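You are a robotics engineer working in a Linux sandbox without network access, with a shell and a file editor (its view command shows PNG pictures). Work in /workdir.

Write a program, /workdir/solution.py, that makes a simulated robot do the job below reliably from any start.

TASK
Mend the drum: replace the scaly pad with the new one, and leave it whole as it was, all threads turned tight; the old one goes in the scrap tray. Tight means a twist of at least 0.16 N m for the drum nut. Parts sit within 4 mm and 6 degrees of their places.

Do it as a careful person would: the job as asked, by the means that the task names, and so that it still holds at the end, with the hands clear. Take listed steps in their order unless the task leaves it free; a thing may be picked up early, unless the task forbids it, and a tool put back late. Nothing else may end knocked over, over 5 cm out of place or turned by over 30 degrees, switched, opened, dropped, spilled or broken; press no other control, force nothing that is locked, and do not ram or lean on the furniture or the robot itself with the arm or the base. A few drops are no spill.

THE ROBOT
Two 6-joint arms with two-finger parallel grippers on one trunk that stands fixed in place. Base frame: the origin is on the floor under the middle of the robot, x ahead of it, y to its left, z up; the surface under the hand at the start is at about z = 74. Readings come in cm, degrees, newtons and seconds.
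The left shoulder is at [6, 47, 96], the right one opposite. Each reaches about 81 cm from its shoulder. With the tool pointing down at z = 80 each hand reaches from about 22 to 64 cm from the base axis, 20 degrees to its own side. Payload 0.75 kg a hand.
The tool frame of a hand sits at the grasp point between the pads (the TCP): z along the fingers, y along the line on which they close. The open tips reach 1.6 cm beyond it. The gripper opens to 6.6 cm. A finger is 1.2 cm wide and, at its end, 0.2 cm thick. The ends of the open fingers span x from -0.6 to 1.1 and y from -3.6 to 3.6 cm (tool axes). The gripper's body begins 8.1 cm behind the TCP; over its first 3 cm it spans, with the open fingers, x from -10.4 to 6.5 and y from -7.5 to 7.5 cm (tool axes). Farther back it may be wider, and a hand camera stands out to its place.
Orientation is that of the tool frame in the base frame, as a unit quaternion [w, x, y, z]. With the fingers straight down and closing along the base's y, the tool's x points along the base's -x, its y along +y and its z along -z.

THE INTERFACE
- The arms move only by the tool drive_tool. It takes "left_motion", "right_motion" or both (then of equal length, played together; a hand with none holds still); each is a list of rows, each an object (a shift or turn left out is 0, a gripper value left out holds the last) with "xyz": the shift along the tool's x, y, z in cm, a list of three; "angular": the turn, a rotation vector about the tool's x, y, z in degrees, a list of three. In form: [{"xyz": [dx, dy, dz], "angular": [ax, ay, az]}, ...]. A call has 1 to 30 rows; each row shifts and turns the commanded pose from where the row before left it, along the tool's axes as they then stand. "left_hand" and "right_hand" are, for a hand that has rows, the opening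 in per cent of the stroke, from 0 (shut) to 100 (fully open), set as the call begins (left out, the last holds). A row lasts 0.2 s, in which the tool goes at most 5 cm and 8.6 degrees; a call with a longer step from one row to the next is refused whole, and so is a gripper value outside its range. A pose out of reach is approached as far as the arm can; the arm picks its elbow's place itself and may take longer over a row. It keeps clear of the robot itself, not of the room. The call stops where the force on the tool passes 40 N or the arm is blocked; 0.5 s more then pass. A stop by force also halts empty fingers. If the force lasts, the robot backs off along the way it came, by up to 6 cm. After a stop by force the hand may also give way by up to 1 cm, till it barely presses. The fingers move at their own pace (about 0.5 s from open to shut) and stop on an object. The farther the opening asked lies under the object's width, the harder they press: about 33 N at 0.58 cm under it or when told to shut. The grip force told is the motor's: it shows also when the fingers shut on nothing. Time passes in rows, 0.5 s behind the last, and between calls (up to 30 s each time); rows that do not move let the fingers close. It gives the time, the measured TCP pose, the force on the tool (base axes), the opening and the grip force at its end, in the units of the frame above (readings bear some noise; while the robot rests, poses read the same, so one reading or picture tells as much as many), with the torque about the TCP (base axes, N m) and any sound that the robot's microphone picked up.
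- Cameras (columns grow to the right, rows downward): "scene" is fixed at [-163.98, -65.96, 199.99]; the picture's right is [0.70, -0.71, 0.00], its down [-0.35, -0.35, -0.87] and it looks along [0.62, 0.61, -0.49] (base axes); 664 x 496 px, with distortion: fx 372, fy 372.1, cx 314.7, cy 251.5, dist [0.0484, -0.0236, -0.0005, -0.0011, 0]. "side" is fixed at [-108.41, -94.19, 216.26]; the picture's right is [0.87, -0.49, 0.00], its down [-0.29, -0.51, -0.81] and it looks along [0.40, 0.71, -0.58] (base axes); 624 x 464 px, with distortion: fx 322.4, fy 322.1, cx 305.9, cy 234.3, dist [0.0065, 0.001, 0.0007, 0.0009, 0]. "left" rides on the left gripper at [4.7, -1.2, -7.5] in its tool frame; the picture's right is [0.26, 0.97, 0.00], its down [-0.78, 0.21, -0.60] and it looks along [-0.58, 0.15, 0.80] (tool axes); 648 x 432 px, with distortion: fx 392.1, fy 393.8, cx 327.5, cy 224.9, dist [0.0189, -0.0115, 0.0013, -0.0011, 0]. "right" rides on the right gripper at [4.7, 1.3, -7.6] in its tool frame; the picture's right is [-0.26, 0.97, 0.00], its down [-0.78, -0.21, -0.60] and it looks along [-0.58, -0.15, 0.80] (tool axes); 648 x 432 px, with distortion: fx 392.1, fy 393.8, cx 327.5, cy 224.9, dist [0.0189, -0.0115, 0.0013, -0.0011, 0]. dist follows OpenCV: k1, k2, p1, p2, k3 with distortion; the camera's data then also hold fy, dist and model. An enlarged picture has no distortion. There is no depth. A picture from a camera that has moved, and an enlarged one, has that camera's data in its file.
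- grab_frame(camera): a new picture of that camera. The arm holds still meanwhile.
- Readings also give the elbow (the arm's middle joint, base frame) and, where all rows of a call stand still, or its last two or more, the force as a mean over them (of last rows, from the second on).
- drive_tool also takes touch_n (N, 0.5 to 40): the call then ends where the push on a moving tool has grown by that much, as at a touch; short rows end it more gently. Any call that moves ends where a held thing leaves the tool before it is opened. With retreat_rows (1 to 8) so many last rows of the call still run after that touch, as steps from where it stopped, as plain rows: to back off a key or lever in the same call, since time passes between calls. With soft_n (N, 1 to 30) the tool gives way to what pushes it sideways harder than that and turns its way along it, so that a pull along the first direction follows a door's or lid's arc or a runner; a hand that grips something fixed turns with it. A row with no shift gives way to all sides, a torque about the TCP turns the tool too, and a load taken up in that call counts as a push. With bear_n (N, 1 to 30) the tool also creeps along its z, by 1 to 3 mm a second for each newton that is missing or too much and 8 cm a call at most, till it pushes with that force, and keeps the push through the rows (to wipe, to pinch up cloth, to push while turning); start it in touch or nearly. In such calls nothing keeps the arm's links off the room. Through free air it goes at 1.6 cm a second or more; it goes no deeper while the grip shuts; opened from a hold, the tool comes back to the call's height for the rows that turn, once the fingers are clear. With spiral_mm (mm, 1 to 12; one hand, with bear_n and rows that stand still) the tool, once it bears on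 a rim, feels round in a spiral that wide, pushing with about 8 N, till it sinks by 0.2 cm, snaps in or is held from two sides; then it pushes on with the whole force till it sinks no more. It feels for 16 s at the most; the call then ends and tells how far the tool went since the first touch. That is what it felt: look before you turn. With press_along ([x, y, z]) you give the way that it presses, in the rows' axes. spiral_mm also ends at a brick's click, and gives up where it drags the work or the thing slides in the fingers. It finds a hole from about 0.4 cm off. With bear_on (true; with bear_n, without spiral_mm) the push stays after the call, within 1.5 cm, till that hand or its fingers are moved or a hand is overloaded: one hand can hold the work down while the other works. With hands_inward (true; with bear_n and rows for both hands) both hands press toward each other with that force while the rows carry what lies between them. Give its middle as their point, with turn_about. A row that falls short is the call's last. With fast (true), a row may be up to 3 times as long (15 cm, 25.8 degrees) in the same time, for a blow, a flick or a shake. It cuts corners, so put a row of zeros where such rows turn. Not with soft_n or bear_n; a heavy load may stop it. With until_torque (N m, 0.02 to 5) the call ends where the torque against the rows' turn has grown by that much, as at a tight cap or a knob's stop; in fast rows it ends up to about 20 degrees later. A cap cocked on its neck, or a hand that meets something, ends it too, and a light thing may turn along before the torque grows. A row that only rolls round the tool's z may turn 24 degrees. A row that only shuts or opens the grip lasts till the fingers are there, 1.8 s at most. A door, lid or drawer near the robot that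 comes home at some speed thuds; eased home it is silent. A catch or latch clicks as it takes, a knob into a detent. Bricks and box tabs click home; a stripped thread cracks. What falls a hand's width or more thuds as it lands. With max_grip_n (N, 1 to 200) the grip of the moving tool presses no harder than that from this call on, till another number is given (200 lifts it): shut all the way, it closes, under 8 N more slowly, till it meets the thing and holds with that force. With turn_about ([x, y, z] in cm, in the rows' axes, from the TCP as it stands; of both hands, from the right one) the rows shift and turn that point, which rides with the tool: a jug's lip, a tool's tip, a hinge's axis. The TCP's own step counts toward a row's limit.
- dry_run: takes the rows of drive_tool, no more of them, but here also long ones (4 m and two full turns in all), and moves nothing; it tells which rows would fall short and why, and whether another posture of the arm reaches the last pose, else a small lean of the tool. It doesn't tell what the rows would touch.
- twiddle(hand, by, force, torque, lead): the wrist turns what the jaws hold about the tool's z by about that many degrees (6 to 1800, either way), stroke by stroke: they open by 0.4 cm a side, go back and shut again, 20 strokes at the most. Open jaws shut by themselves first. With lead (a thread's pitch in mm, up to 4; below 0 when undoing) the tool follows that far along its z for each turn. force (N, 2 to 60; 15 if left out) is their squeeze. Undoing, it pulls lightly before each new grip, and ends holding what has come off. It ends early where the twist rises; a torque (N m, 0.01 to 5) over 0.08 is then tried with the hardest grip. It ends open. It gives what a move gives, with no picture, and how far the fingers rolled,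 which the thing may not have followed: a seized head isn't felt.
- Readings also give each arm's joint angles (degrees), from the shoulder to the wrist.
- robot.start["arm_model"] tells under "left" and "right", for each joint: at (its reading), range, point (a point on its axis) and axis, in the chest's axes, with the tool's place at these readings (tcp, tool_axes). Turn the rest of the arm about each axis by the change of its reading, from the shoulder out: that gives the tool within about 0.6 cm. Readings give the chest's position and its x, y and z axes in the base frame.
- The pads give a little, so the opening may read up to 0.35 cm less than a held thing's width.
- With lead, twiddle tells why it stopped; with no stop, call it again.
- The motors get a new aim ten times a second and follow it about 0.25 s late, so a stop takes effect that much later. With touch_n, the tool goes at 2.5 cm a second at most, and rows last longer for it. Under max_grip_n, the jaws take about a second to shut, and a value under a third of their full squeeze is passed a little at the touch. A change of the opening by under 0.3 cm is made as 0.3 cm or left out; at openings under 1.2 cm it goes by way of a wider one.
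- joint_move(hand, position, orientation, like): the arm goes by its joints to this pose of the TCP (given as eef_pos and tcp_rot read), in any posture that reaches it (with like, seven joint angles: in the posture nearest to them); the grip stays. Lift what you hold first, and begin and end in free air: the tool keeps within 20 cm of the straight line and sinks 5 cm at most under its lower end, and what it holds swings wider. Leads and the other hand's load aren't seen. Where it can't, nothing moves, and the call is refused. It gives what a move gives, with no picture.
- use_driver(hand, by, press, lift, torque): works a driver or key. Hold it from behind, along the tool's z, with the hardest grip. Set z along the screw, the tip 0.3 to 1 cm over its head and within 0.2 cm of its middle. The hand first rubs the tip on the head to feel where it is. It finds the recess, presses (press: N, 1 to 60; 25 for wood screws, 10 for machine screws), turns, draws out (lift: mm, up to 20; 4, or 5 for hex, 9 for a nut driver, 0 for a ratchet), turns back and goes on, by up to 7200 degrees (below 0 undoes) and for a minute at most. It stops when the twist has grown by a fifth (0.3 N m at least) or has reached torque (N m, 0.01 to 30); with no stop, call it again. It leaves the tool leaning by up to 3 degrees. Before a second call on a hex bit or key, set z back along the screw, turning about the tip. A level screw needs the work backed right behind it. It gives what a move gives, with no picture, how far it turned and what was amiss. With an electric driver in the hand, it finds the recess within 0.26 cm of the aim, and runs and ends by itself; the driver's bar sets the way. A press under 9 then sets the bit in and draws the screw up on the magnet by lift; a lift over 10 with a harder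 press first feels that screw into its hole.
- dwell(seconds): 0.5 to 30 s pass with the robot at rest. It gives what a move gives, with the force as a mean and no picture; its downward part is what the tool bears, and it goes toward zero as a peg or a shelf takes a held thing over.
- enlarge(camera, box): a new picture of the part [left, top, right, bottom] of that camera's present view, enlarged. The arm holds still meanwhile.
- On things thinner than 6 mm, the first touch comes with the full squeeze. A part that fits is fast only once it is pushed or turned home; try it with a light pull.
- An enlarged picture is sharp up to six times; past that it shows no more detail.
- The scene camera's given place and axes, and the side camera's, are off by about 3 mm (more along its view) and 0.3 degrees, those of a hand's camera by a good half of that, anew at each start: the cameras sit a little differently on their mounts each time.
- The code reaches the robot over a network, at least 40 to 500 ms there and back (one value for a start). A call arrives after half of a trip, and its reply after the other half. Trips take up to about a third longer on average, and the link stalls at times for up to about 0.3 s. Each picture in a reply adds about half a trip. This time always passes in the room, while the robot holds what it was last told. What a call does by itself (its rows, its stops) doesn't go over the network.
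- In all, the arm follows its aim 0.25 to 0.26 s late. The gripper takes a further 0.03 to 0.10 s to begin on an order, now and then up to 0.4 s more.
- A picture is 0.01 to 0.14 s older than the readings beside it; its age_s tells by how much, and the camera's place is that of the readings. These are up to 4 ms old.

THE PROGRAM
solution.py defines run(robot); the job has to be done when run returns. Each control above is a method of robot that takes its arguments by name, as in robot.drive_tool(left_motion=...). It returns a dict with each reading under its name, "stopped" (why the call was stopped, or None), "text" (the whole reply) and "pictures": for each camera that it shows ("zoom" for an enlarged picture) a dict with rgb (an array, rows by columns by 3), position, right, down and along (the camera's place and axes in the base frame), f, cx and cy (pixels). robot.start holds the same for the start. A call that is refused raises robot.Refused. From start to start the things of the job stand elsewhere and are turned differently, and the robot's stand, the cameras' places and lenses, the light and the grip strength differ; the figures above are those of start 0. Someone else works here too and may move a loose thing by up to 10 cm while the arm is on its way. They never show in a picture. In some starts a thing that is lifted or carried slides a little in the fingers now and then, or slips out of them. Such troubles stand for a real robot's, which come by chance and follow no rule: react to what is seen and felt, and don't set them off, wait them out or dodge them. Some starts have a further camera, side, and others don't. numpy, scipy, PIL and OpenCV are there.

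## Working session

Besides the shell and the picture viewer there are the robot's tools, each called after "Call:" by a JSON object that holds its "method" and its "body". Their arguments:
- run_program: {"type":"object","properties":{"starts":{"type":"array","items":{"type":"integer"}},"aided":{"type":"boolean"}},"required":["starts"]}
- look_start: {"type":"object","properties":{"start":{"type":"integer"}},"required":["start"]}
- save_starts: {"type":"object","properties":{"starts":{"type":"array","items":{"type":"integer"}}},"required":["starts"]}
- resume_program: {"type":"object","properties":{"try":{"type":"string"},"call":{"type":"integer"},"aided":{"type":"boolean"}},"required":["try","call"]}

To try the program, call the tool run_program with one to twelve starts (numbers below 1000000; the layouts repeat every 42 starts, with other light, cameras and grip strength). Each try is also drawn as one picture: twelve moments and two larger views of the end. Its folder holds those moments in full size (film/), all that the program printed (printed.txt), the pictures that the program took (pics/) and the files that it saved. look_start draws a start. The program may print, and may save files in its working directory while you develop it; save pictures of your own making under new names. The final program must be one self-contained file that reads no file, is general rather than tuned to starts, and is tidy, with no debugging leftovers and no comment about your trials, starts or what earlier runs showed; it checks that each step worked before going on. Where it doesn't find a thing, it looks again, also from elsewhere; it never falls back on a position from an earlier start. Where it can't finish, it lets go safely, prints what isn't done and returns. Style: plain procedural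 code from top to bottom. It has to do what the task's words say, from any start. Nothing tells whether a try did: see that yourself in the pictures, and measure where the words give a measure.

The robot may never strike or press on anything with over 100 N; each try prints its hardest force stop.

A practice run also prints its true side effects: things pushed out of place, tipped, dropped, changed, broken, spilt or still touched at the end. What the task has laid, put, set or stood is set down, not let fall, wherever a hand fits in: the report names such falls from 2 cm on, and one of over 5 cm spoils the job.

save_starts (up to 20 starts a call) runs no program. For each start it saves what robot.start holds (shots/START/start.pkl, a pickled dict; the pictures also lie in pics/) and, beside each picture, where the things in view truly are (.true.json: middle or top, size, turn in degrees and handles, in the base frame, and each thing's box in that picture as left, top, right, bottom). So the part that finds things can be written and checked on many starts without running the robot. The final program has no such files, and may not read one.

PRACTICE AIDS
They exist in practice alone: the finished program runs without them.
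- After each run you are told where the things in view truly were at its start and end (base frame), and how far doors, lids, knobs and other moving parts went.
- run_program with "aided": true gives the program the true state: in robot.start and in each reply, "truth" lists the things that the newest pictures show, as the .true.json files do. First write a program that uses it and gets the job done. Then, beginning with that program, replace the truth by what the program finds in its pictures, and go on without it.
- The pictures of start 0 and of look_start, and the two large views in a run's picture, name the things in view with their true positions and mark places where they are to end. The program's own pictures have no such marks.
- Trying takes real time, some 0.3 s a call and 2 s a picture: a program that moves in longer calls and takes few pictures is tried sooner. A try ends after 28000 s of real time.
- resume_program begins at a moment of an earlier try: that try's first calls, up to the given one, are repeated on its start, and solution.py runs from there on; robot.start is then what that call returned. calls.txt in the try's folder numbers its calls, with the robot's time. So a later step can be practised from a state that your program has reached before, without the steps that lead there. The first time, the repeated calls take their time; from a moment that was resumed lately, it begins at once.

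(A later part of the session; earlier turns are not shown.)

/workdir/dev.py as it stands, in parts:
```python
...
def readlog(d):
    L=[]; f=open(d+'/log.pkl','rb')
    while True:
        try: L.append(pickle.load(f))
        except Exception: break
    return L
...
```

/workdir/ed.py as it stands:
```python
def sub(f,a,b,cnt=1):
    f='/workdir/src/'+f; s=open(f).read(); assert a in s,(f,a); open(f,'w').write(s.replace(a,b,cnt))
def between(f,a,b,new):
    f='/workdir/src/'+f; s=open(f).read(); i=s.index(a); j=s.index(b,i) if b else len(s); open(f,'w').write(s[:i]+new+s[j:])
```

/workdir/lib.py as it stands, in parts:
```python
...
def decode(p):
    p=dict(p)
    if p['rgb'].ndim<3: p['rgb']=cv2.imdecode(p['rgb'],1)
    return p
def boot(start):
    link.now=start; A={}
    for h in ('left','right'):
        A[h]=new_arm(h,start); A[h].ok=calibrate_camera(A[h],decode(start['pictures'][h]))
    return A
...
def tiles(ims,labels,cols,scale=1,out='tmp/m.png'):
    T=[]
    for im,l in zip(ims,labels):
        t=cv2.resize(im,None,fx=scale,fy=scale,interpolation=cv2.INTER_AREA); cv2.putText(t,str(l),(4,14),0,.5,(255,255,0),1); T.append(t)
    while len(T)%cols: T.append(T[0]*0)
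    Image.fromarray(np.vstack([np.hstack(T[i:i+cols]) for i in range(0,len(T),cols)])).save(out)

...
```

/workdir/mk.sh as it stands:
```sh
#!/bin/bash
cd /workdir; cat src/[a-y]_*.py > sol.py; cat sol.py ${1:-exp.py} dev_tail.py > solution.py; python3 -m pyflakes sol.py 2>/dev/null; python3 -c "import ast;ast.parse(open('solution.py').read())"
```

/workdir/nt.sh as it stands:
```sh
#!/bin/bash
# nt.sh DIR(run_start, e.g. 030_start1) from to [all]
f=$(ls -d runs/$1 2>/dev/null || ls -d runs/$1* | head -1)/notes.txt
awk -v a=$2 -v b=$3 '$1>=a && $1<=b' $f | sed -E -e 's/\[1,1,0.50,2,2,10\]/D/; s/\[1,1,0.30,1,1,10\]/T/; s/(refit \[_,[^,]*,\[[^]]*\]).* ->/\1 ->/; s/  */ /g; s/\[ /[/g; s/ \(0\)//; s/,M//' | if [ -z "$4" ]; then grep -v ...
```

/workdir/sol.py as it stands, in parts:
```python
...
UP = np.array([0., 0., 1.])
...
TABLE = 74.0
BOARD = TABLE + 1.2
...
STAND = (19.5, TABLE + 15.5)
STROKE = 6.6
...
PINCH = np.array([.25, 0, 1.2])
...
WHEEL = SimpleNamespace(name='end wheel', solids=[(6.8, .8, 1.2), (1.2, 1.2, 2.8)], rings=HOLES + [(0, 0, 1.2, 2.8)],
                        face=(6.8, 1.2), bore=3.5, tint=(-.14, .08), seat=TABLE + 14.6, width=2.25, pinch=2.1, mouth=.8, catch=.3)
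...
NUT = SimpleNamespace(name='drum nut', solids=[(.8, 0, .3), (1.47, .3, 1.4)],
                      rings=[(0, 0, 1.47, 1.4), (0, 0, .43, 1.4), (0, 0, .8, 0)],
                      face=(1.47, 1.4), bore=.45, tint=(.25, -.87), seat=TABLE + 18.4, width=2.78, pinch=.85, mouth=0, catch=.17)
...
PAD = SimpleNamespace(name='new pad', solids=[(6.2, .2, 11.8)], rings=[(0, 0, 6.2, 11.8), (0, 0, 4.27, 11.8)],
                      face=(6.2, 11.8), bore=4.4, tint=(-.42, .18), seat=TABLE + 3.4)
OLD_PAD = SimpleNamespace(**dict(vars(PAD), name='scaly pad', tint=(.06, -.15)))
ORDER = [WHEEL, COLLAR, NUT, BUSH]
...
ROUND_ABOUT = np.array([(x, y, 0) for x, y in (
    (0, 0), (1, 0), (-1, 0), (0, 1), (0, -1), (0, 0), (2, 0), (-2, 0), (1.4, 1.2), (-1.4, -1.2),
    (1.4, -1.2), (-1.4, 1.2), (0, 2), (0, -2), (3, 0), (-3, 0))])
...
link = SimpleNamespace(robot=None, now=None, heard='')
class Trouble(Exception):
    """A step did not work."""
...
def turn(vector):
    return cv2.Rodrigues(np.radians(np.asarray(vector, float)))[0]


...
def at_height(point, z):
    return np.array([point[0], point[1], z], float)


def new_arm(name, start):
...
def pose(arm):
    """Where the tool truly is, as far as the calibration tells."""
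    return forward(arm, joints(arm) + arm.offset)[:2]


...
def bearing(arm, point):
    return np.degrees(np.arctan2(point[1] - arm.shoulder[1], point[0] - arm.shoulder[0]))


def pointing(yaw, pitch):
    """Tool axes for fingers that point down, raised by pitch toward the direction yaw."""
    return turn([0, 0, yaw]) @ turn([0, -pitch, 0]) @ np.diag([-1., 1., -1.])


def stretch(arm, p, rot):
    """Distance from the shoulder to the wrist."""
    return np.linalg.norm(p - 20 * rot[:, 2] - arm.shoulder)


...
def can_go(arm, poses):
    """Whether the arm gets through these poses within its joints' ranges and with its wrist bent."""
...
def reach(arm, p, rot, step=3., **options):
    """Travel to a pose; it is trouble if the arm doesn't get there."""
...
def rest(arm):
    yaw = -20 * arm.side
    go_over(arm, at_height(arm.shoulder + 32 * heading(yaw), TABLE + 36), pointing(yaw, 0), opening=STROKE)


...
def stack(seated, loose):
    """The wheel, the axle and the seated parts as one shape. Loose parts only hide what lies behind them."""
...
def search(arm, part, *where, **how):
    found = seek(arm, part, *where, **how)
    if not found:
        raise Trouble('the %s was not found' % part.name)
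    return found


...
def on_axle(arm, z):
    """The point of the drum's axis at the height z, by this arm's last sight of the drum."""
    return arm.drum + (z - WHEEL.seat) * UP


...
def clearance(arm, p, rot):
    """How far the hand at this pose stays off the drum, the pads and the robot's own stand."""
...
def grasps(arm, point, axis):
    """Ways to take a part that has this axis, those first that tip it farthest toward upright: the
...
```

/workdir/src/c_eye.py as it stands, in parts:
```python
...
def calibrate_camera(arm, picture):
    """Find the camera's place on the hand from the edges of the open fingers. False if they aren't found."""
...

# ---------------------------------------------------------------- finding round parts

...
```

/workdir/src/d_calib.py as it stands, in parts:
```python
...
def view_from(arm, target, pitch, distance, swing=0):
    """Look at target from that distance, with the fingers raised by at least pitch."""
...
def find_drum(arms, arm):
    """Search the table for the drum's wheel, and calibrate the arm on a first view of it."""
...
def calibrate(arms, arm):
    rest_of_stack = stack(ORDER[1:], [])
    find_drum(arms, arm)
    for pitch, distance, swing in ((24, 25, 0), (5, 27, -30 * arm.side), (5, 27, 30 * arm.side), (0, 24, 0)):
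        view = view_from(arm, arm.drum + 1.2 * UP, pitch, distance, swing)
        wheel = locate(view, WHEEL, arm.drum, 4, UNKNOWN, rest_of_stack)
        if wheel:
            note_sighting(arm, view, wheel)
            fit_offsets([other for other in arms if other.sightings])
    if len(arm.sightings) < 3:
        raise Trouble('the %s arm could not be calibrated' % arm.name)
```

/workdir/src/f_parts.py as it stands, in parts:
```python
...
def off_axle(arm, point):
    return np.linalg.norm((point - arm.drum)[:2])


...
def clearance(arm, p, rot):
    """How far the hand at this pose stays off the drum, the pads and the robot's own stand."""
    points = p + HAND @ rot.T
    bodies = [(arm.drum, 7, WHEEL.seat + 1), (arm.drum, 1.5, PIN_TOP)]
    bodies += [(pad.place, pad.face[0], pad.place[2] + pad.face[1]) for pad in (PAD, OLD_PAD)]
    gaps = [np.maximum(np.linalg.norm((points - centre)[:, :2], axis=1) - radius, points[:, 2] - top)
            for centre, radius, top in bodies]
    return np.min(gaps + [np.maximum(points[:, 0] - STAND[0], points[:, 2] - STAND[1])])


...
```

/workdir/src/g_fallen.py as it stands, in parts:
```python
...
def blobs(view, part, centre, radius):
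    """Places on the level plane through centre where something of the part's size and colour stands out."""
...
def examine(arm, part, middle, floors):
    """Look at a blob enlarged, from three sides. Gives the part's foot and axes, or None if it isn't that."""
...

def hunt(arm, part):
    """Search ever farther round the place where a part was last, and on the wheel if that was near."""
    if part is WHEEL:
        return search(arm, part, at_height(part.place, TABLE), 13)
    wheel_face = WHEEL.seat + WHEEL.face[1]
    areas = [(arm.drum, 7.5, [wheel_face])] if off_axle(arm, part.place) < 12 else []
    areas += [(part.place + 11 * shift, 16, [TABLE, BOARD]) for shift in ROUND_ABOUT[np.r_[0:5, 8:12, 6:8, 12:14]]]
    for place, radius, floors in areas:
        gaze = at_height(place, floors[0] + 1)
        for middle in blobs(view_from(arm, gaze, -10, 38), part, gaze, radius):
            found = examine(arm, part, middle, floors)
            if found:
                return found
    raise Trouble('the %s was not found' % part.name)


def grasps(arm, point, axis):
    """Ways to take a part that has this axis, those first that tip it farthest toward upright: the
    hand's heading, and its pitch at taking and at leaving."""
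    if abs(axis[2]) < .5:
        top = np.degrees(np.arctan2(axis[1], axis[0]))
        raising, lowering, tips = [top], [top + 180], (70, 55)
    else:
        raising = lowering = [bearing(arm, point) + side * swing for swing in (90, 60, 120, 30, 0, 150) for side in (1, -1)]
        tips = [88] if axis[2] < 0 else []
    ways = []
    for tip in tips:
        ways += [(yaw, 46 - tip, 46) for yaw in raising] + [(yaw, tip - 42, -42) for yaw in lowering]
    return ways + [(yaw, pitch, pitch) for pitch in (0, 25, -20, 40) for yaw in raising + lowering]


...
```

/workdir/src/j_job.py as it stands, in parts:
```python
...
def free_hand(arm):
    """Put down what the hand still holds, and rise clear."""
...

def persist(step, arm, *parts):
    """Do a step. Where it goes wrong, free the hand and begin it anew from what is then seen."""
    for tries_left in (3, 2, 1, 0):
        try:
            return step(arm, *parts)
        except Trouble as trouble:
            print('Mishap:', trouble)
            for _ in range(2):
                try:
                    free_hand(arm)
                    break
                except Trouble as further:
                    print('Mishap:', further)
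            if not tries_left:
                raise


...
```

Call:
{"method": "run_program", "body": {"starts": [33,34,36,37,0], "aided": true}}

```text
start 33: the program ran to its end; ended at 2710 s after 1996 calls; force stops 0; side effects: none; picture: runs/041_start33/film.png
truly, at the start (base frame, cm): new pad middle [36.3, 15.1, 81.2], turned 105.0 degrees; end wheel middle [36.5, -6.0, 90.0], turned -90.0 degrees; thrust collar middle [36.5, -6.0, 91.9], turned -90.0 degrees; drum nut middle [36.5, -6.0, 93.1], turned -90.0 degrees; axle bush middle [36.5, -6.0, 95.0], turned -90.0 degrees; scaly pad middle [36.5, -6.0, 83.4], turned -90.0 degrees; scrap top [36.0, -32.5, 75.6], turned -90.0 degrees; drum cage middle [36.5, -6.0, 85.5], turned -90.0 degrees; drum kit board middle [32.0, -6.0, 75.5], turned -90.0 degrees; scrap tray middle [36.0, -32.5, 76.9], turned -90.0 degrees
truly, at the end (base frame, cm): new pad middle [36.4, -6.1, 83.4], turned 105.0 degrees; end wheel middle [36.5, -6.0, 90.0], turned -87.0 degrees; drum nut middle [36.5, -6.0, 93.1], turned 28.0 degrees; scaly pad middle [36.0, -32.7, 81.6], turned -91.0 degrees; scrap top [36.0, -32.5, 75.6], turned -90.0 degrees; drum leaflet middle [73.3, -29.4, 87.3], turned -89.0 degrees; scrap tray middle [36.0, -32.5, 76.9], turned -90.0 degrees
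INJECT bush wheel call 72 [41.8, -2.6, 90.6] 91
Mishap: the axle bush slipped out of the fingers
INJECT collar table call 558 [29.5, -57.5, 75.0] 90
Mishap: the thrust collar slipped out of the fingers
INJECT bush pin call 863 [41.3, -12.0, 76.1] 90
Mishap: the axle bush slipped out of the fingers
Mishap: the axle bush was not found
Mishap: the axle bush was not found
Mishap: the axle bush was not found
Not done: the axle bush was not found
calls 1996 clock 2709.9 cpu 142

start 34: the program ran to its end; ended at 1300 s after 1016 calls; force stops 0; side effects: none; picture: runs/041_start34/film.png
truly, at the start (base frame, cm): new pad middle [43.8, 23.7, 81.2], turned 56.0 degrees; end wheel middle [36.5, -1.0, 90.0], turned -90.0 degrees; thrust collar middle [36.5, -1.0, 91.9], turned -90.0 degrees; drum nut middle [36.5, -1.0, 93.1], turned -90.0 degrees; scaly pad middle [36.5, -1.0, 83.4], turned -90.0 degrees; scrap top [36.0, -27.5, 75.6], turned -90.0 degrees; drum cage middle [36.5, -1.0, 85.5], turned -90.0 degrees; drum kit board middle [32.0, -1.0, 75.5], turned -90.0 degrees; scrap tray middle [36.0, -27.5, 76.9], turned -90.0 degrees
truly, at the end (base frame, cm): new pad middle [36.4, -1.0, 83.4], turned 56.0 degrees; end wheel middle [36.5, -0.9, 90.0], turned -93.0 degrees; thrust collar middle [36.5, -0.9, 91.9], turned 154.0 degrees; drum nut middle [36.5, -1.0, 93.1], turned 7.0 degrees; scaly pad middle [36.0, -27.4, 81.6], turned -89.0 degrees; scrap top [36.0, -27.5, 75.6], turned -90.0 degrees; scrap tray middle [36.0, -27.5, 76.9], turned -90.0 degrees; drum leaflet middle [64.2, -31.5, 87.3], turned -98.0 degrees
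INJECT bush wheel call 70 [38.7, -3.7, 90.7] 0
Mishap: the axle bush slipped out of the fingers
INJECT collar wheel call 336 [38.2, 2.3, 90.3] 0
Mishap: the thrust collar slipped out of the fingers
Mishap: the thrust collar lies where it cannot be gripped
INJECT bush pin call 938 [36.5, -1.0, 95.1] 0
Mishap: the axle bush slipped out of the fingers
calls 1016 clock 1299.8 cpu 37

start 36: the program ran to its end; ended at 935 s after 692 calls; force stops 0; side effects: none; picture: runs/041_start36/film.png
truly, at the start (base frame, cm): new pad middle [37.0, 29.6, 81.2], turned 82.0 degrees; end wheel middle [36.5, -1.0, 90.0], turned -90.0 degrees; drum nut middle [36.5, -1.0, 93.1], turned -90.0 degrees; scaly pad middle [36.5, -1.0, 83.4], turned -90.0 degrees; scrap top [36.0, -27.5, 75.6], turned -90.0 degrees; drum cage middle [36.5, -1.0, 85.5], turned -90.0 degrees; drum kit board middle [32.0, -1.0, 75.5], turned -90.0 degrees; scrap tray middle [36.0, -27.5, 76.9], turned -90.0 degrees
truly, at the end (base frame, cm): new pad middle [36.5, -1.1, 83.4], turned 86.0 degrees; end wheel middle [36.6, -1.1, 90.0], turned -97.0 degrees; drum nut middle [33.8, -60.2, 74.7], turned -61.0 degrees; axle bush middle [33.7, -52.2, 74.9], turned -157.0 degrees; scaly pad middle [36.5, -28.2, 81.6], turned -91.0 degrees; scrap top [36.0, -27.5, 75.6], turned -90.0 degrees; scrap tray middle [36.0, -27.5, 76.9], turned -90.0 degrees; drum cage middle [36.5, -1.0, 85.5], turned -91.0 degrees; drum leaflet middle [67.4, -27.3, 87.3], turned -105.0 degrees; drum kit board middle [32.0, -1.0, 75.5], turned -90.0 degrees
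INJECT collar wheel call 211 [35.4, 2.7, 90.3] 0
Mishap: the thrust collar slipped out of the fingers
INJECT pad cage call 444 [38.2, 0.8, 91.2] 23
Mishap: the new pad slipped out of the fingers
INJECT collar pin call 607 [36.4, -10.7, 76.2] 90
Mishap: the thrust collar slipped out of the fingers
Mishap: the thrust collar lies where it cannot be gripped
Mishap: the thrust collar lies where it cannot be gripped
Mishap: the thrust collar lies where it cannot be gripped
Not done: the thrust collar lies where it cannot be gripped
calls 692 clock 934.6 cpu 30

start 37: the program ran to its end; ended at 368 s after 252 calls; force stops 0; side effects: none; picture: runs/041_start37/film.png
truly, at the start (base frame, cm): new pad middle [51.4, 28.7, 81.2], turned -165.0 degrees; end wheel middle [41.5, 4.0, 90.0], turned -90.0 degrees; drum nut middle [41.5, 4.0, 93.1], turned -90.0 degrees; axle bush middle [41.5, 4.0, 95.0], turned -90.0 degrees; scaly pad middle [41.5, 4.0, 83.4], turned -90.0 degrees; scrap top [41.0, -22.5, 75.6], turned -90.0 degrees; drum cage middle [41.5, 4.0, 85.5], turned -90.0 degrees; drum kit board middle [37.0, 4.0, 75.5], turned -90.0 degrees; scrap tray middle [41.0, -22.5, 76.9], turned -90.0 degrees
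truly, at the end (base frame, cm): new pad middle [51.4, 28.7, 81.2], turned -165.0 degrees; end wheel middle [41.6, 4.0, 90.0], turned -88.0 degrees; thrust collar middle [41.6, 4.0, 91.9], turned -88.0 degrees; drum nut middle [42.6, 7.0, 90.5], turned 172.0 degrees; axle bush middle [34.4, 53.7, 74.9], turned -27.0 degrees; scaly pad middle [41.5, 4.0, 83.4], turned -88.0 degrees; scrap top [41.0, -22.5, 75.6], turned -90.0 degrees; drum cage middle [41.5, 4.0, 85.5], turned -88.0 degrees; drum kit board middle [37.0, 4.0, 75.5], turned -90.0 degrees; scrap tray middle [41.0, -22.5, 76.9], turned -90.0 degrees; drum leaflet middle [70.1, -18.2, 87.3], turned -87.0 degrees
Mishap: the drum nut slipped out of the fingers
INJECT nut wheel call 198 [42.6, 7.0, 90.5] 0
Mishap: the drum nut slipped out of the fingers
Mishap: the drum nut lies where it cannot be gripped
Mishap: the drum nut lies where it cannot be gripped
Not done: the drum nut lies where it cannot be gripped
calls 252 clock 367.5 cpu 11

start 0: the program ran to its end; ended at 1591 s after 961 calls; force stops 0; side effects: none; picture: runs/041_start0/film.png
truly, at the start (base frame, cm): new pad middle [49.1, 24.1, 81.2], turned -151.0 degrees; end wheel middle [41.5, -6.0, 90.0], turned -90.0 degrees; scaly pad middle [41.5, -6.0, 83.4], turned -90.0 degrees; scrap top [41.0, -32.5, 75.6], turned -90.0 degrees; drum cage middle [41.5, -6.0, 85.5], turned -90.0 degrees; drum kit board middle [37.0, -6.0, 75.5], turned -90.0 degrees; scrap tray middle [41.0, -32.5, 76.9], turned -90.0 degrees
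truly, at the end (base frame, cm): new pad middle [41.4, -5.9, 83.4], turned -153.0 degrees; end wheel middle [41.5, -6.0, 90.0], turned -89.0 degrees; thrust collar middle [41.6, -6.0, 91.9], turned 118.0 degrees; axle bush middle [41.5, -6.0, 95.0], turned -56.0 degrees; scaly pad middle [39.9, -30.0, 81.6], turned -82.0 degrees; scrap tray middle [41.0, -32.5, 76.9], turned -90.0 degrees; drum cage middle [41.5, -6.0, 85.5], turned -92.0 degrees; drum leaflet middle [70.1, -36.6, 87.3], turned -104.0 degrees
INJECT bush wheel call 77 [41.1, -9.5, 90.7] 0
Mishap: the axle bush slipped out of the fingers
INJECT collar wheel call 313 [42.7, -9.2, 90.3] 0
Mishap: the thrust collar slipped out of the fingers
INJECT old tray call 522 [39.9, -30.0, 81.6] 0
Mishap: the scaly pad slipped out of the fingers
calls 961 clock 1590.3 cpu 29
```

```bash
cd /workdir && grep -a "examine \|hunt " runs/041_start37/notes.txt | cut -c1-150 | head -6; python3 - <<'E'
from lib import *
L=readlog('runs/041_start33'); last=None
for n,name,k,r in L:
    for t in r.get('truth') or []:
        if t['name']=='drum leaflet':
            c=np.array(t['centre'])
            if last is not None and np.linalg.norm(c-last[1])>.3: print(last[0],n,last[1],c,r.get('right_eef_pos'),r['where'])
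            last=(n,c)
# why no route in 37
L=readlog('runs/041_start37'); A=boot(L[0][3])
for n,name,k,r in L:
    if 'left_eef_pos' in r: last=r
    for h,a in (r.get('arms') or {}).items(): A[h].offset=a['offset']; A[h].drum=a['drum']
    if 'rescue' in r['where'] and name=='drive_tool': now=r
link.now=now; arm=A['left']; print(pose(arm)[0],arm.drum)
PAD.place=np.array([51.4,28.7,75.2]); OLD_PAD.place=on_axle(arm,77.4); point=np.array([42.6,7.0,90.65])+(arm.drum-[41.6,4,88.6])*[1,1,0]
for yaw,first,last in grasps(arm,point,UP)[:48]:
    take=pointing(yaw,first); p,back=point-take@PINCH,-take[:,2]; start=pose(arm)
    tp=[start,(at_height(p+7*back,start[0][2]),take),(p+7*back,take),(p+2.5*back,take),(p,take)]
    c=min(clearance(arm,*s) for s in tp)
    if c>.3: print('%.0f %d clear %.1f stretch %.1f'%(yaw-bearing(arm,point),first,c,max(stretch(arm,*s) for s in tp)),can_go(arm,tp),end=' | ')
E
```

```text
 206  311.9   > hunt [left,drum nut]
 209  314.9    > examine [left,drum nut,[42.81  6.56 90.8 ],[89.80]]
 218  320.9    examine  -> <[42.88  6.65 89.35] t[0.5 1.9] seen 1.00 sup 0.65> (9) 
 218  320.9   hunt  -> <[42.88  6.65 89.35] t[0.5 1.9] seen 1.00 sup 0.65> (12) 
 232  344.1   > hunt [left,drum nut]
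 235  347.1    > examine [left,drum nut,[42.8   6.57 90.8 ],[89.80]]
1658 1659 [ 66.4 -29.9  87.3] [ 67.6 -29.7  87.3] [57.94, -31.65, 80.19] ['mount', 'pick_up', 'rescue', 'travel']
1897 1898 [ 67.6 -29.7  87.3] [ 69.  -29.5  87.3] [69.23, -33.38, 93.03] ['mount', 'pick_up', 'hunt', 'examine', 'travel']
1902 1903 [ 69.1 -29.5  87.3] [ 73.3 -29.4  87.3] [67.85, -16.72, 87.87] ['mount', 'pick_up', 'hunt', 'examine', 'travel']
[42.95  6.93 99.31] [41.48  3.78 88.63]
90 0 clear 1.3 stretch 59.1 False | -90 0 clear 1.3 stretch 59.1 False | -60 0 clear 1.3 stretch 59.2 False | 120 0 clear 1.3 stretch 59.0 False | -30 0 clear 1.3 stretch 59.3 False | 150 0 clear 1.2 stretch 58.9 False | 90 0 clear 1.3 stretch 59.1 False | -90 0 clear 1.3 stretch 59.1 False | -60 0 clear 1.3 stretch 59.2 False | 120 0 clear 1.3 stretch 59.0 False | -30 0 clear 1.3 stretch 59.3 False | 150 0 clear 1.2 stretch 58.9 False | -90 25 clear 1.2 stretch 59.5 False | -60 25 clear 1.2 stretch 54.5 True | 120 25 clear 1.2 stretch 64.7 False | -120 25 clear 0.3 stretch 64.7 False | -30 25 clear 1.2 stretch 54.5 True | -90 25 clear 1.2 stretch 59.5 False | -60 25 clear 1.2 stretch 54.5 True | 120 25 clear 1.2 stretch 64.7 False | -120 25 clear 0.3 stretch 64.7 False | -30 25 clear 1.2 stretch 54.5 True | 
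```

```bash
cd /workdir && grep -a "examine \|hunt " runs/041_start33/notes.txt | grep -a -- "-> <" | cut -c1-150 | head; ./nt.sh 041_start37 218 232 all | cut -c1-150; python3 - <<'E'
from lib import *
L=readlog('runs/041_start37'); A=boot(L[0][3])
for n,name,k,r in L:
    for h,a in (r.get('arms') or {}).items(): A[h].offset=a['offset']; A[h].drum=a['drum']
    if 'rescue' in r['where'] and name=='drive_tool': now=r
link.now=now; arm=A['left']
PAD.place=np.array([51.4,28.7,75.2]); OLD_PAD.place=on_axle(arm,77.4); point=np.array([42.88,6.65,90.2])
take=pointing(bearing(arm,point)-30,25); p,back=point-take@PINCH,-take[:,2]; start=pose(arm)
tp=[start,(at_height(p+7*back,start[0][2]),take),(p+7*back,take),(p+2.5*back,take),(p,take)]
print([round(clearance(arm,*s),2) for s in tp])
for home in ((34,62),(40,60),(48,56),(34,54)):
  home=at_height(home,74); above=home+11*UP,pointing(bearing(arm,home),0)
  for side in (90,-90,45,-45):
    leave=pointing(bearing(arm,home)+side,25); th=[above,(above[0],leave),(home+2.3*UP-leave@PINCH,leave)]
    print(home[:2],side,can_go(arm,tp+tp[::-1]+th),can_go(arm,tp+tp[::-1]+th[:1]),'%.1f'%clearance(arm,*th[-1]),end=' | ')
E
```

```text
  92  141.7    examine  -> <[41.12 -2.88 90.73] t[57.2  3.6] seen 1.00 sup 0.46> (9) 
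  92  141.7   hunt  -> <[41.12 -2.88 90.73] t[57.2  3.6] seen 1.00 sup 0.46> (12) 
 144  224.1    examine  -> <[ 31.75 -55.59  75.  ] t[16.2 55. ] seen 1.00 sup 0.85> (9) 
 144  224.1   hunt  -> <[ 31.75 -55.59  75.  ] t[16.2 55. ] seen 1.00 sup 0.85> (12) 
 197  306.7    examine  -> <[ 30.86 -65.94  74.03] t[0.2 0.6] seen 1.00 sup 1.00> (9) 
 197  306.7   hunt  -> <[ 30.86 -65.94  74.03] t[0.2 0.6] seen 1.00 sup 1.00> (12) 
 571  904.6    examine  -> <[ 30.4  -58.18  74.58] t[-18.6  54.2] seen 1.00 sup 0.94> (9) 
 571  904.6   hunt  -> <[ 30.4  -58.18  74.58] t[-18.6  54.2] seen 1.00 sup 0.94> (11) 
 621  983.5    examine  -> <[ 37.47 -65.07  74.02] t[-0.4  0.8] seen 1.00 sup 0.93> (9) 
 621  983.5   hunt  -> <[ 37.47 -65.07  74.02] t[-0.4  0.8] seen 1.00 sup 0.93> (12) 
 218 320.9 examine -> <[42.88 6.65 89.35] t[0.5 1.9] seen 1.00 sup 0.65> (9) 
 218 320.9 hunt -> <[42.88 6.65 89.35] t[0.5 1.9] seen 1.00 sup 0.65> (12) 
 218 320.9 > rescue [left,drum nut,<[42.88 6.65 89.35] t[0.5 1.9] seen 1.00 sup 0.65>]
 218 320.9 > choose_places [left,[drum nut],8]
 219 325.3 travel [left,[35.63 44.73 104.06],3.00] -> True (1) miss [-0.29 0.38 -0.59] [-1.2 0.9 0.5]
 221 326.8 travel [left,[33.99 56.98 104.06],3.00] -> True (1) miss [0.29 -0.1 -0.04] [-0.6 0. 0.1]
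 222 326.8 choose_places -> None (4) 
 223 331.0 travel [left,[42.89 6.68 102. ],3.00] -> True (1) miss [-0.37 0.06 -0.77] [1.7 0. -0.3]
 224 332.2 travel [left,[42.89 6.68 99.6 ],3.00] -> True (1) miss [0.19 0.02 -0.2 ] [0. 0.1 0.2]
 224 332.2 x rescue Trouble('the drum nut lies where it cannot be gripped')
 224 332.2 x pick_up Trouble('the drum nut lies where it cannot be gripped')
 224 332.2 x park Trouble('the drum nut lies where it cannot be gripped')
 224 332.2 > free_hand [left]
 225 333.9 grip [left,5.81] -> 5.80 (1) 0.00
 226 334.8 travel [left,[43.07 6.69 102. ],2.00] -> True (1) miss [0.05 0. 0. ] [-0. -0.2 -0. ]
 226 334.8 free_hand -> None (2) 
 226 334.8 > park [left,drum nut]
 226 334.8 > choose_places [left,[end wheel,thrust collar,drum nut]]
 227 338.1 travel [left,[35.63 44.73 104.06],3.00] -> True (1) miss [-0.34 -0.18 0.07] [-1.2 -0.4 -0. ]
 229 339.8 travel [left,[33.99 56.98 104.06],3.00] -> True (1) miss [0.01 -0.07 -0.19] [-0.5 0.5 0.2]
 230 339.8 choose_places -> None (4) 
 230 339.8 > see_on_axle [left,drum nut]
 231 344.1 travel [left,[41.49 3.77 100.6 ],3.00] -> True (1) miss [-0.05 0.12 -1.06] [1.8 -0.2 -0.2]
 232 344.1 locate [_,end wheel,[41.49 3.77 88.6 ],2.50,D,_] -> <[41.51 3.8 88.63] t[-0.3 -0.2] seen 0.58 sup 0.82> end wheel [41.6, 4.0, 90.0] t0
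 232 344.1 see_on_axle -> None (2) 
 232 344.1 > pick_up [left,drum nut]
 232 344.1 > hunt [left,drum nut]
[np.float64(2.63), np.float64(4.2), np.float64(4.2), np.float64(2.31), np.float64(0.72)]
[34. 62.] 90 True True 8.6 | [34. 62.] -90 True True 5.3 | [34. 62.] 45 True True 5.7 | [34. 62.] -45 True True 4.2 | [40. 60.] 90 True True 14.2 | [40. 60.] -90 True True 11.5 | [40. 60.] 45 True True 11.4 | [40. 60.] -45 True True 10.3 | [48. 56.] 90 True True 11.4 | [48. 56.] -90 True True 16.1 | [48. 56.] 45 True True 12.3 | [48. 56.] -45 True True 15.0 | [34. 54.] 90 True True 7.7 | [34. 54.] -90 True True 5.9 | [34. 54.] 45 False True 5.3 | [34. 54.] -45 False True 4.5 | 
```

```bash
cd /workdir && grep -a " examine \|rescue " runs/041_start33/notes.txt | awk '$1>860' | grep -av "examine  -> None" | cut -c1-120 | awk 'NR<=14 || /-> </' | head -30; grep -ac "> examine" runs/041_start33/notes.txt; python3 - <<'E'
from lib import *
L=readlog('runs/041_start33'); ims=[];lab=[]
for n,name,k,r in L:
    if name in('grab_frame','enlarge') and (868<=n<=885 or 1640<=n<=1652):
        p=decode(list(r['pictures'].values())[0]); ims.append(cv2.resize(p['rgb'],(648,432))); lab.append('%d %s'%(n,r['where'][-1]))
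print(len(ims)); tiles(ims[:20],lab[:20],5,.45)
E
```

```text
 870 1353.0    > examine [right,axle bush,[43.25 -5.17 90.8 ],[89.80]]
 879 1361.9    > examine [right,axle bush,[43.25 -7.55 90.8 ],[89.80]]
 888 1372.3    > examine [right,axle bush,[31.35 -3.47 90.8 ],[89.80]]
 899 1386.5    > examine [right,axle bush,[ 52.53 -10.27  75.  ],[74.00,75.20]]
 908 1395.6    > examine [right,axle bush,[48.96  0.95 75.  ],[74.00,75.20]]
 917 1407.2    > examine [right,axle bush,[41.82 -5.34 75.  ],[74.00,75.20]]
 928 1420.1    > examine [right,axle bush,[37.01  3.5  75.  ],[74.00,75.20]]
 934 1425.7    > examine [right,axle bush,[41.09 -3.3  75.  ],[74.00,75.20]]
 943 1435.6    > examine [right,axle bush,[ 60.13 -13.5   75.  ],[74.00,75.20]]
 954 1451.4    > examine [right,axle bush,[17.56 -0.58 75.  ],[74.00,75.20]]
 959 1457.0    > examine [right,axle bush,[53.38  2.94 75.  ],[74.00,75.20]]
 962 1459.2    > examine [right,axle bush,[50.15  4.81 75.  ],[74.00,75.20]]
 968 1464.5    > examine [right,axle bush,[41.65  5.15 75.  ],[74.00,75.20]]
 976 1474.3    > examine [right,axle bush,[ 42.16 -31.13  75.  ],[74.00,75.20]]
1650 2266.6    examine  -> <[ 58.68 -33.33  76.  ] t[-7.2 56.8] seen 1.00 sup 0.69> (9) 
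131
20
```

View /workdir/tmp/m.png

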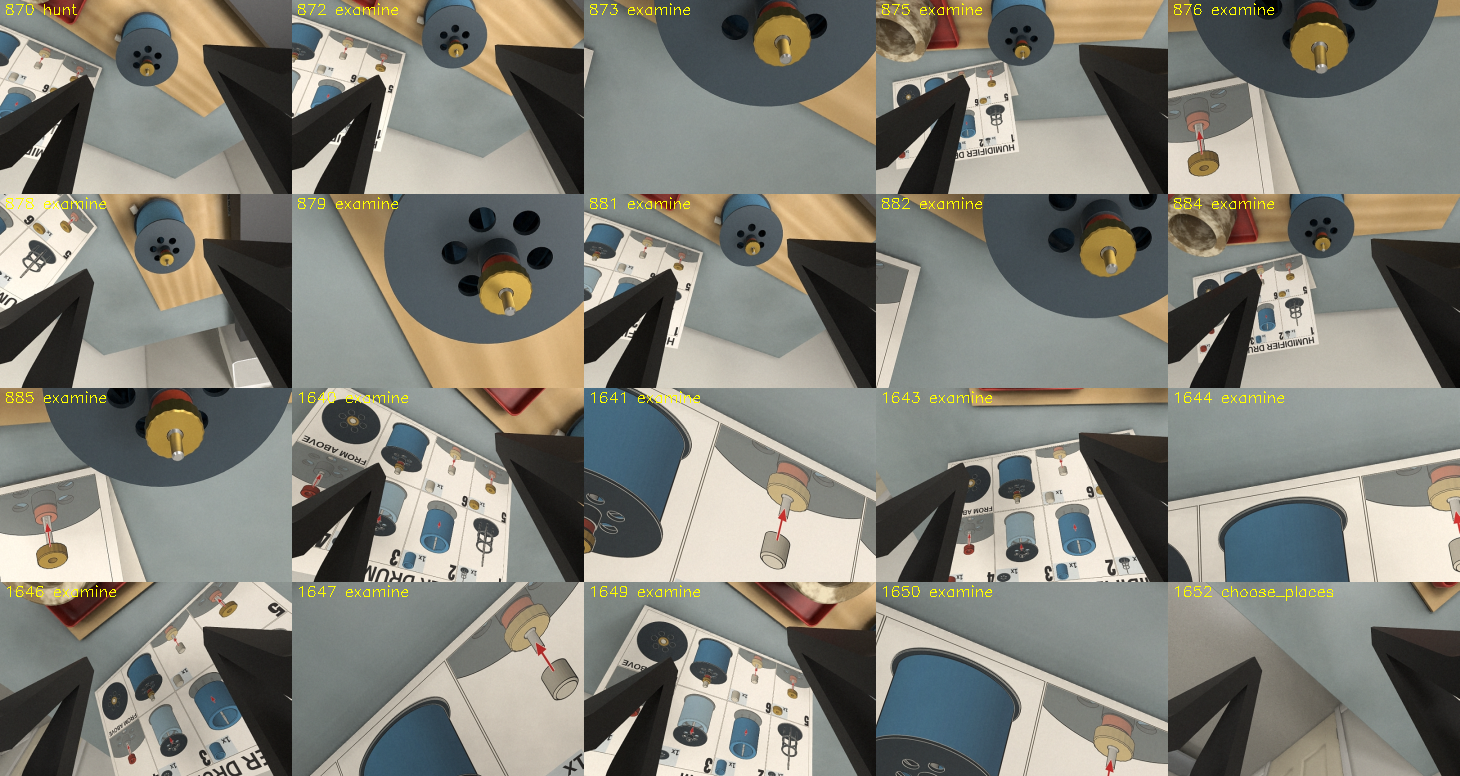

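```bash
cd /workdir && python3 - <<'E'
from ed import *
sub('f_parts.py',"(arm.drum, 7, WHEEL.seat + 1)","(arm.drum, 7, WHEEL.seat)")
between('g_fallen.py','def hunt','def grasps','''def in_reach(arm, place, margin):
    return np.linalg.norm((place - arm.shoulder)[:2]) < 60 + margin and STAND[0] - margin < place[0] < 60 + margin


def hunt(arm, part):
    """Search ever farther round the place where a part was last, and first on the wheel if that was near."""
    if part is WHEEL:
        return search(arm, part, at_height(part.place, TABLE), 13)
    areas = [(arm.drum, 7.5, [WHEEL.seat + WHEEL.face[1]])] if off_axle(arm, part.place) < 12 else []
    areas += [(part.place + 11 * shift, 16, [TABLE, BOARD]) for shift in ROUND_ABOUT[np.r_[0:5, 8:12, 6:8, 12:14]]]
    tried = []
    for place, radius, floors in areas:
        gaze = at_height(place, floors[0] + 1)
        if not in_reach(arm, gaze, 5):
            continue
        for middle in blobs(view_from(arm, gaze, -10, 40), part, gaze, radius):
            if in_reach(arm, middle, 1) and all(np.linalg.norm(middle - other) > 1 for other in tried):
                tried.append(middle)
                found = examine(arm, part, middle, floors)
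                if found:
                    return found
    raise Trouble('the %s was not found' % part.name)


''')
between('j_job.py','def persist',None,'''def recover(arm):
    for _ in range(2):
        try:
            return free_hand(arm)
        except Trouble as trouble:
            print('Mishap:', trouble)


def persist(step, arm, *parts):
    """Do a step. Where it goes wrong, free the hand and begin it anew from what is then seen."""
    for tries_left in range(4, -1, -1):
        try:
            return step(arm, *parts)
        except Trouble as trouble:
            print('Mishap:', trouble)
            recover(arm)
            if not tries_left:
                raise


def survey(arm):
    """Calibrate an arm on the drum. The left one also finds the new pad."""
    calibrate([arm, arm.mate], arm)
    if arm.name == 'left':
        PAD.place = PAD.home = search(arm, PAD, at_height(arm.drum + [0, 25, 0], BOARD), 22).p
    rest(arm)


def prepare(left, right):
    """Get both arms ready. Gives the one that is nearer to the drum."""
    for arm in (left, right):
        persist(find_fingers, arm)
    for arm in (left, right):
        persist(rest, arm)
    for arm in (left, right):
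        persist(survey, arm)
    worker = min((left, right), key=lambda arm: np.linalg.norm(arm.drum - arm.shoulder))
    for part in ORDER + [OLD_PAD]:
        part.place = on_axle(worker, part.seat)
    return worker


def steps(left, right, worker):
    """The job in its order: words for each step, the function that does it, the arm, and the part."""
    job = [('take off the ' + part.name, park, worker, part) for part in ORDER[::-1]]
    job += [('put the scaly pad into the tray', scrap_pad, right), ('fit the new pad', fit_pad, left)]
    for part in ORDER:
        job.append(('put back the ' + part.name, mount, worker, part))
        if part is NUT:
            job.append(('tighten the drum nut', tighten, worker))
    return job


def run(robot):
    link.robot, link.now = robot, robot.start
    left, right = new_arm('left', robot.start), new_arm('right', robot.start)
    left.mate, right.mate = right, left
    for part in ORDER + [PAD, OLD_PAD]:
        part.fallen, part.home = False, None
    job = steps(left, right, None)
    try:
        job = steps(left, right, prepare(left, right))
        while job:
            _, step, arm, *parts = job[0]
            persist(step, arm, *parts)
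            job.pop(0)
            if not job or job[0][2] is not arm:
                persist(rest, arm)
    except Trouble as trouble:
        print('Stopped, as %s.' % trouble)
        for arm in (left, right):
            recover(arm)
    print('Not done: ' + '; '.join(words for words, *_ in job) if job else 'The drum is mended.')
''')
sub('c_eye.py',"# ---------------------------------------------------------------- finding round parts",'''def find_fingers(arm):
    """Calibrate the hand's camera, against further backgrounds if the fingers don't stand out."""
    p, rot = pose(arm)
    picture = link.robot.start['pictures'][arm.name]
    for swing in (0, 20, -20, 40, -40):
        if swing or link.now is not link.robot.start:
            reach(arm, p, turn(swing * UP) @ rot, opening=STROKE) if swing else None
            picture = link.robot.grab_frame(camera=arm.name)['pictures'][arm.name]
        if calibrate_camera(arm, picture):
            return
    raise Trouble('the fingers of the %s hand are not seen' % arm.name)


# ---------------------------------------------------------------- finding round parts''')
between('c_eye.py','def find_fingers','# ---------------------------------------------------------------- finding round parts','''def find_fingers(arm):
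    """Calibrate the hand's camera, against further backgrounds if the fingers don't stand out."""
    p, rot = pose(arm)
    for swing in (20, -20, 40, -40, 0):
        if calibrate_camera(arm, link.robot.grab_frame(camera=arm.name)['pictures'][arm.name]):
            return
        reach(arm, p, turn(swing * UP) @ rot, opening=STROKE)
    raise Trouble('the fingers of the %s hand are not seen' % arm.name)


''')
E
cat src/d_calib.py | sed -n 1,35p >/dev/null; ./mk.sh; grep -n "first = sighted" src/d_calib.py
```

```text
25:    first = sighted(arms[0], arms[0].sightings[0], arms[0].offset)[0]
```

```bash
cd /workdir && python3 - <<'E'
from ed import *
sub('d_calib.py',"""    rest_of_stack = stack(ORDER[1:], [])
    find_drum(arms, arm)""","""    rest_of_stack = stack(ORDER[1:], [])
    arm.sightings, arm.offset = [], np.zeros(6)
    find_drum(arms, arm)""")
E
./mk.sh
```

```text
(no output)
```

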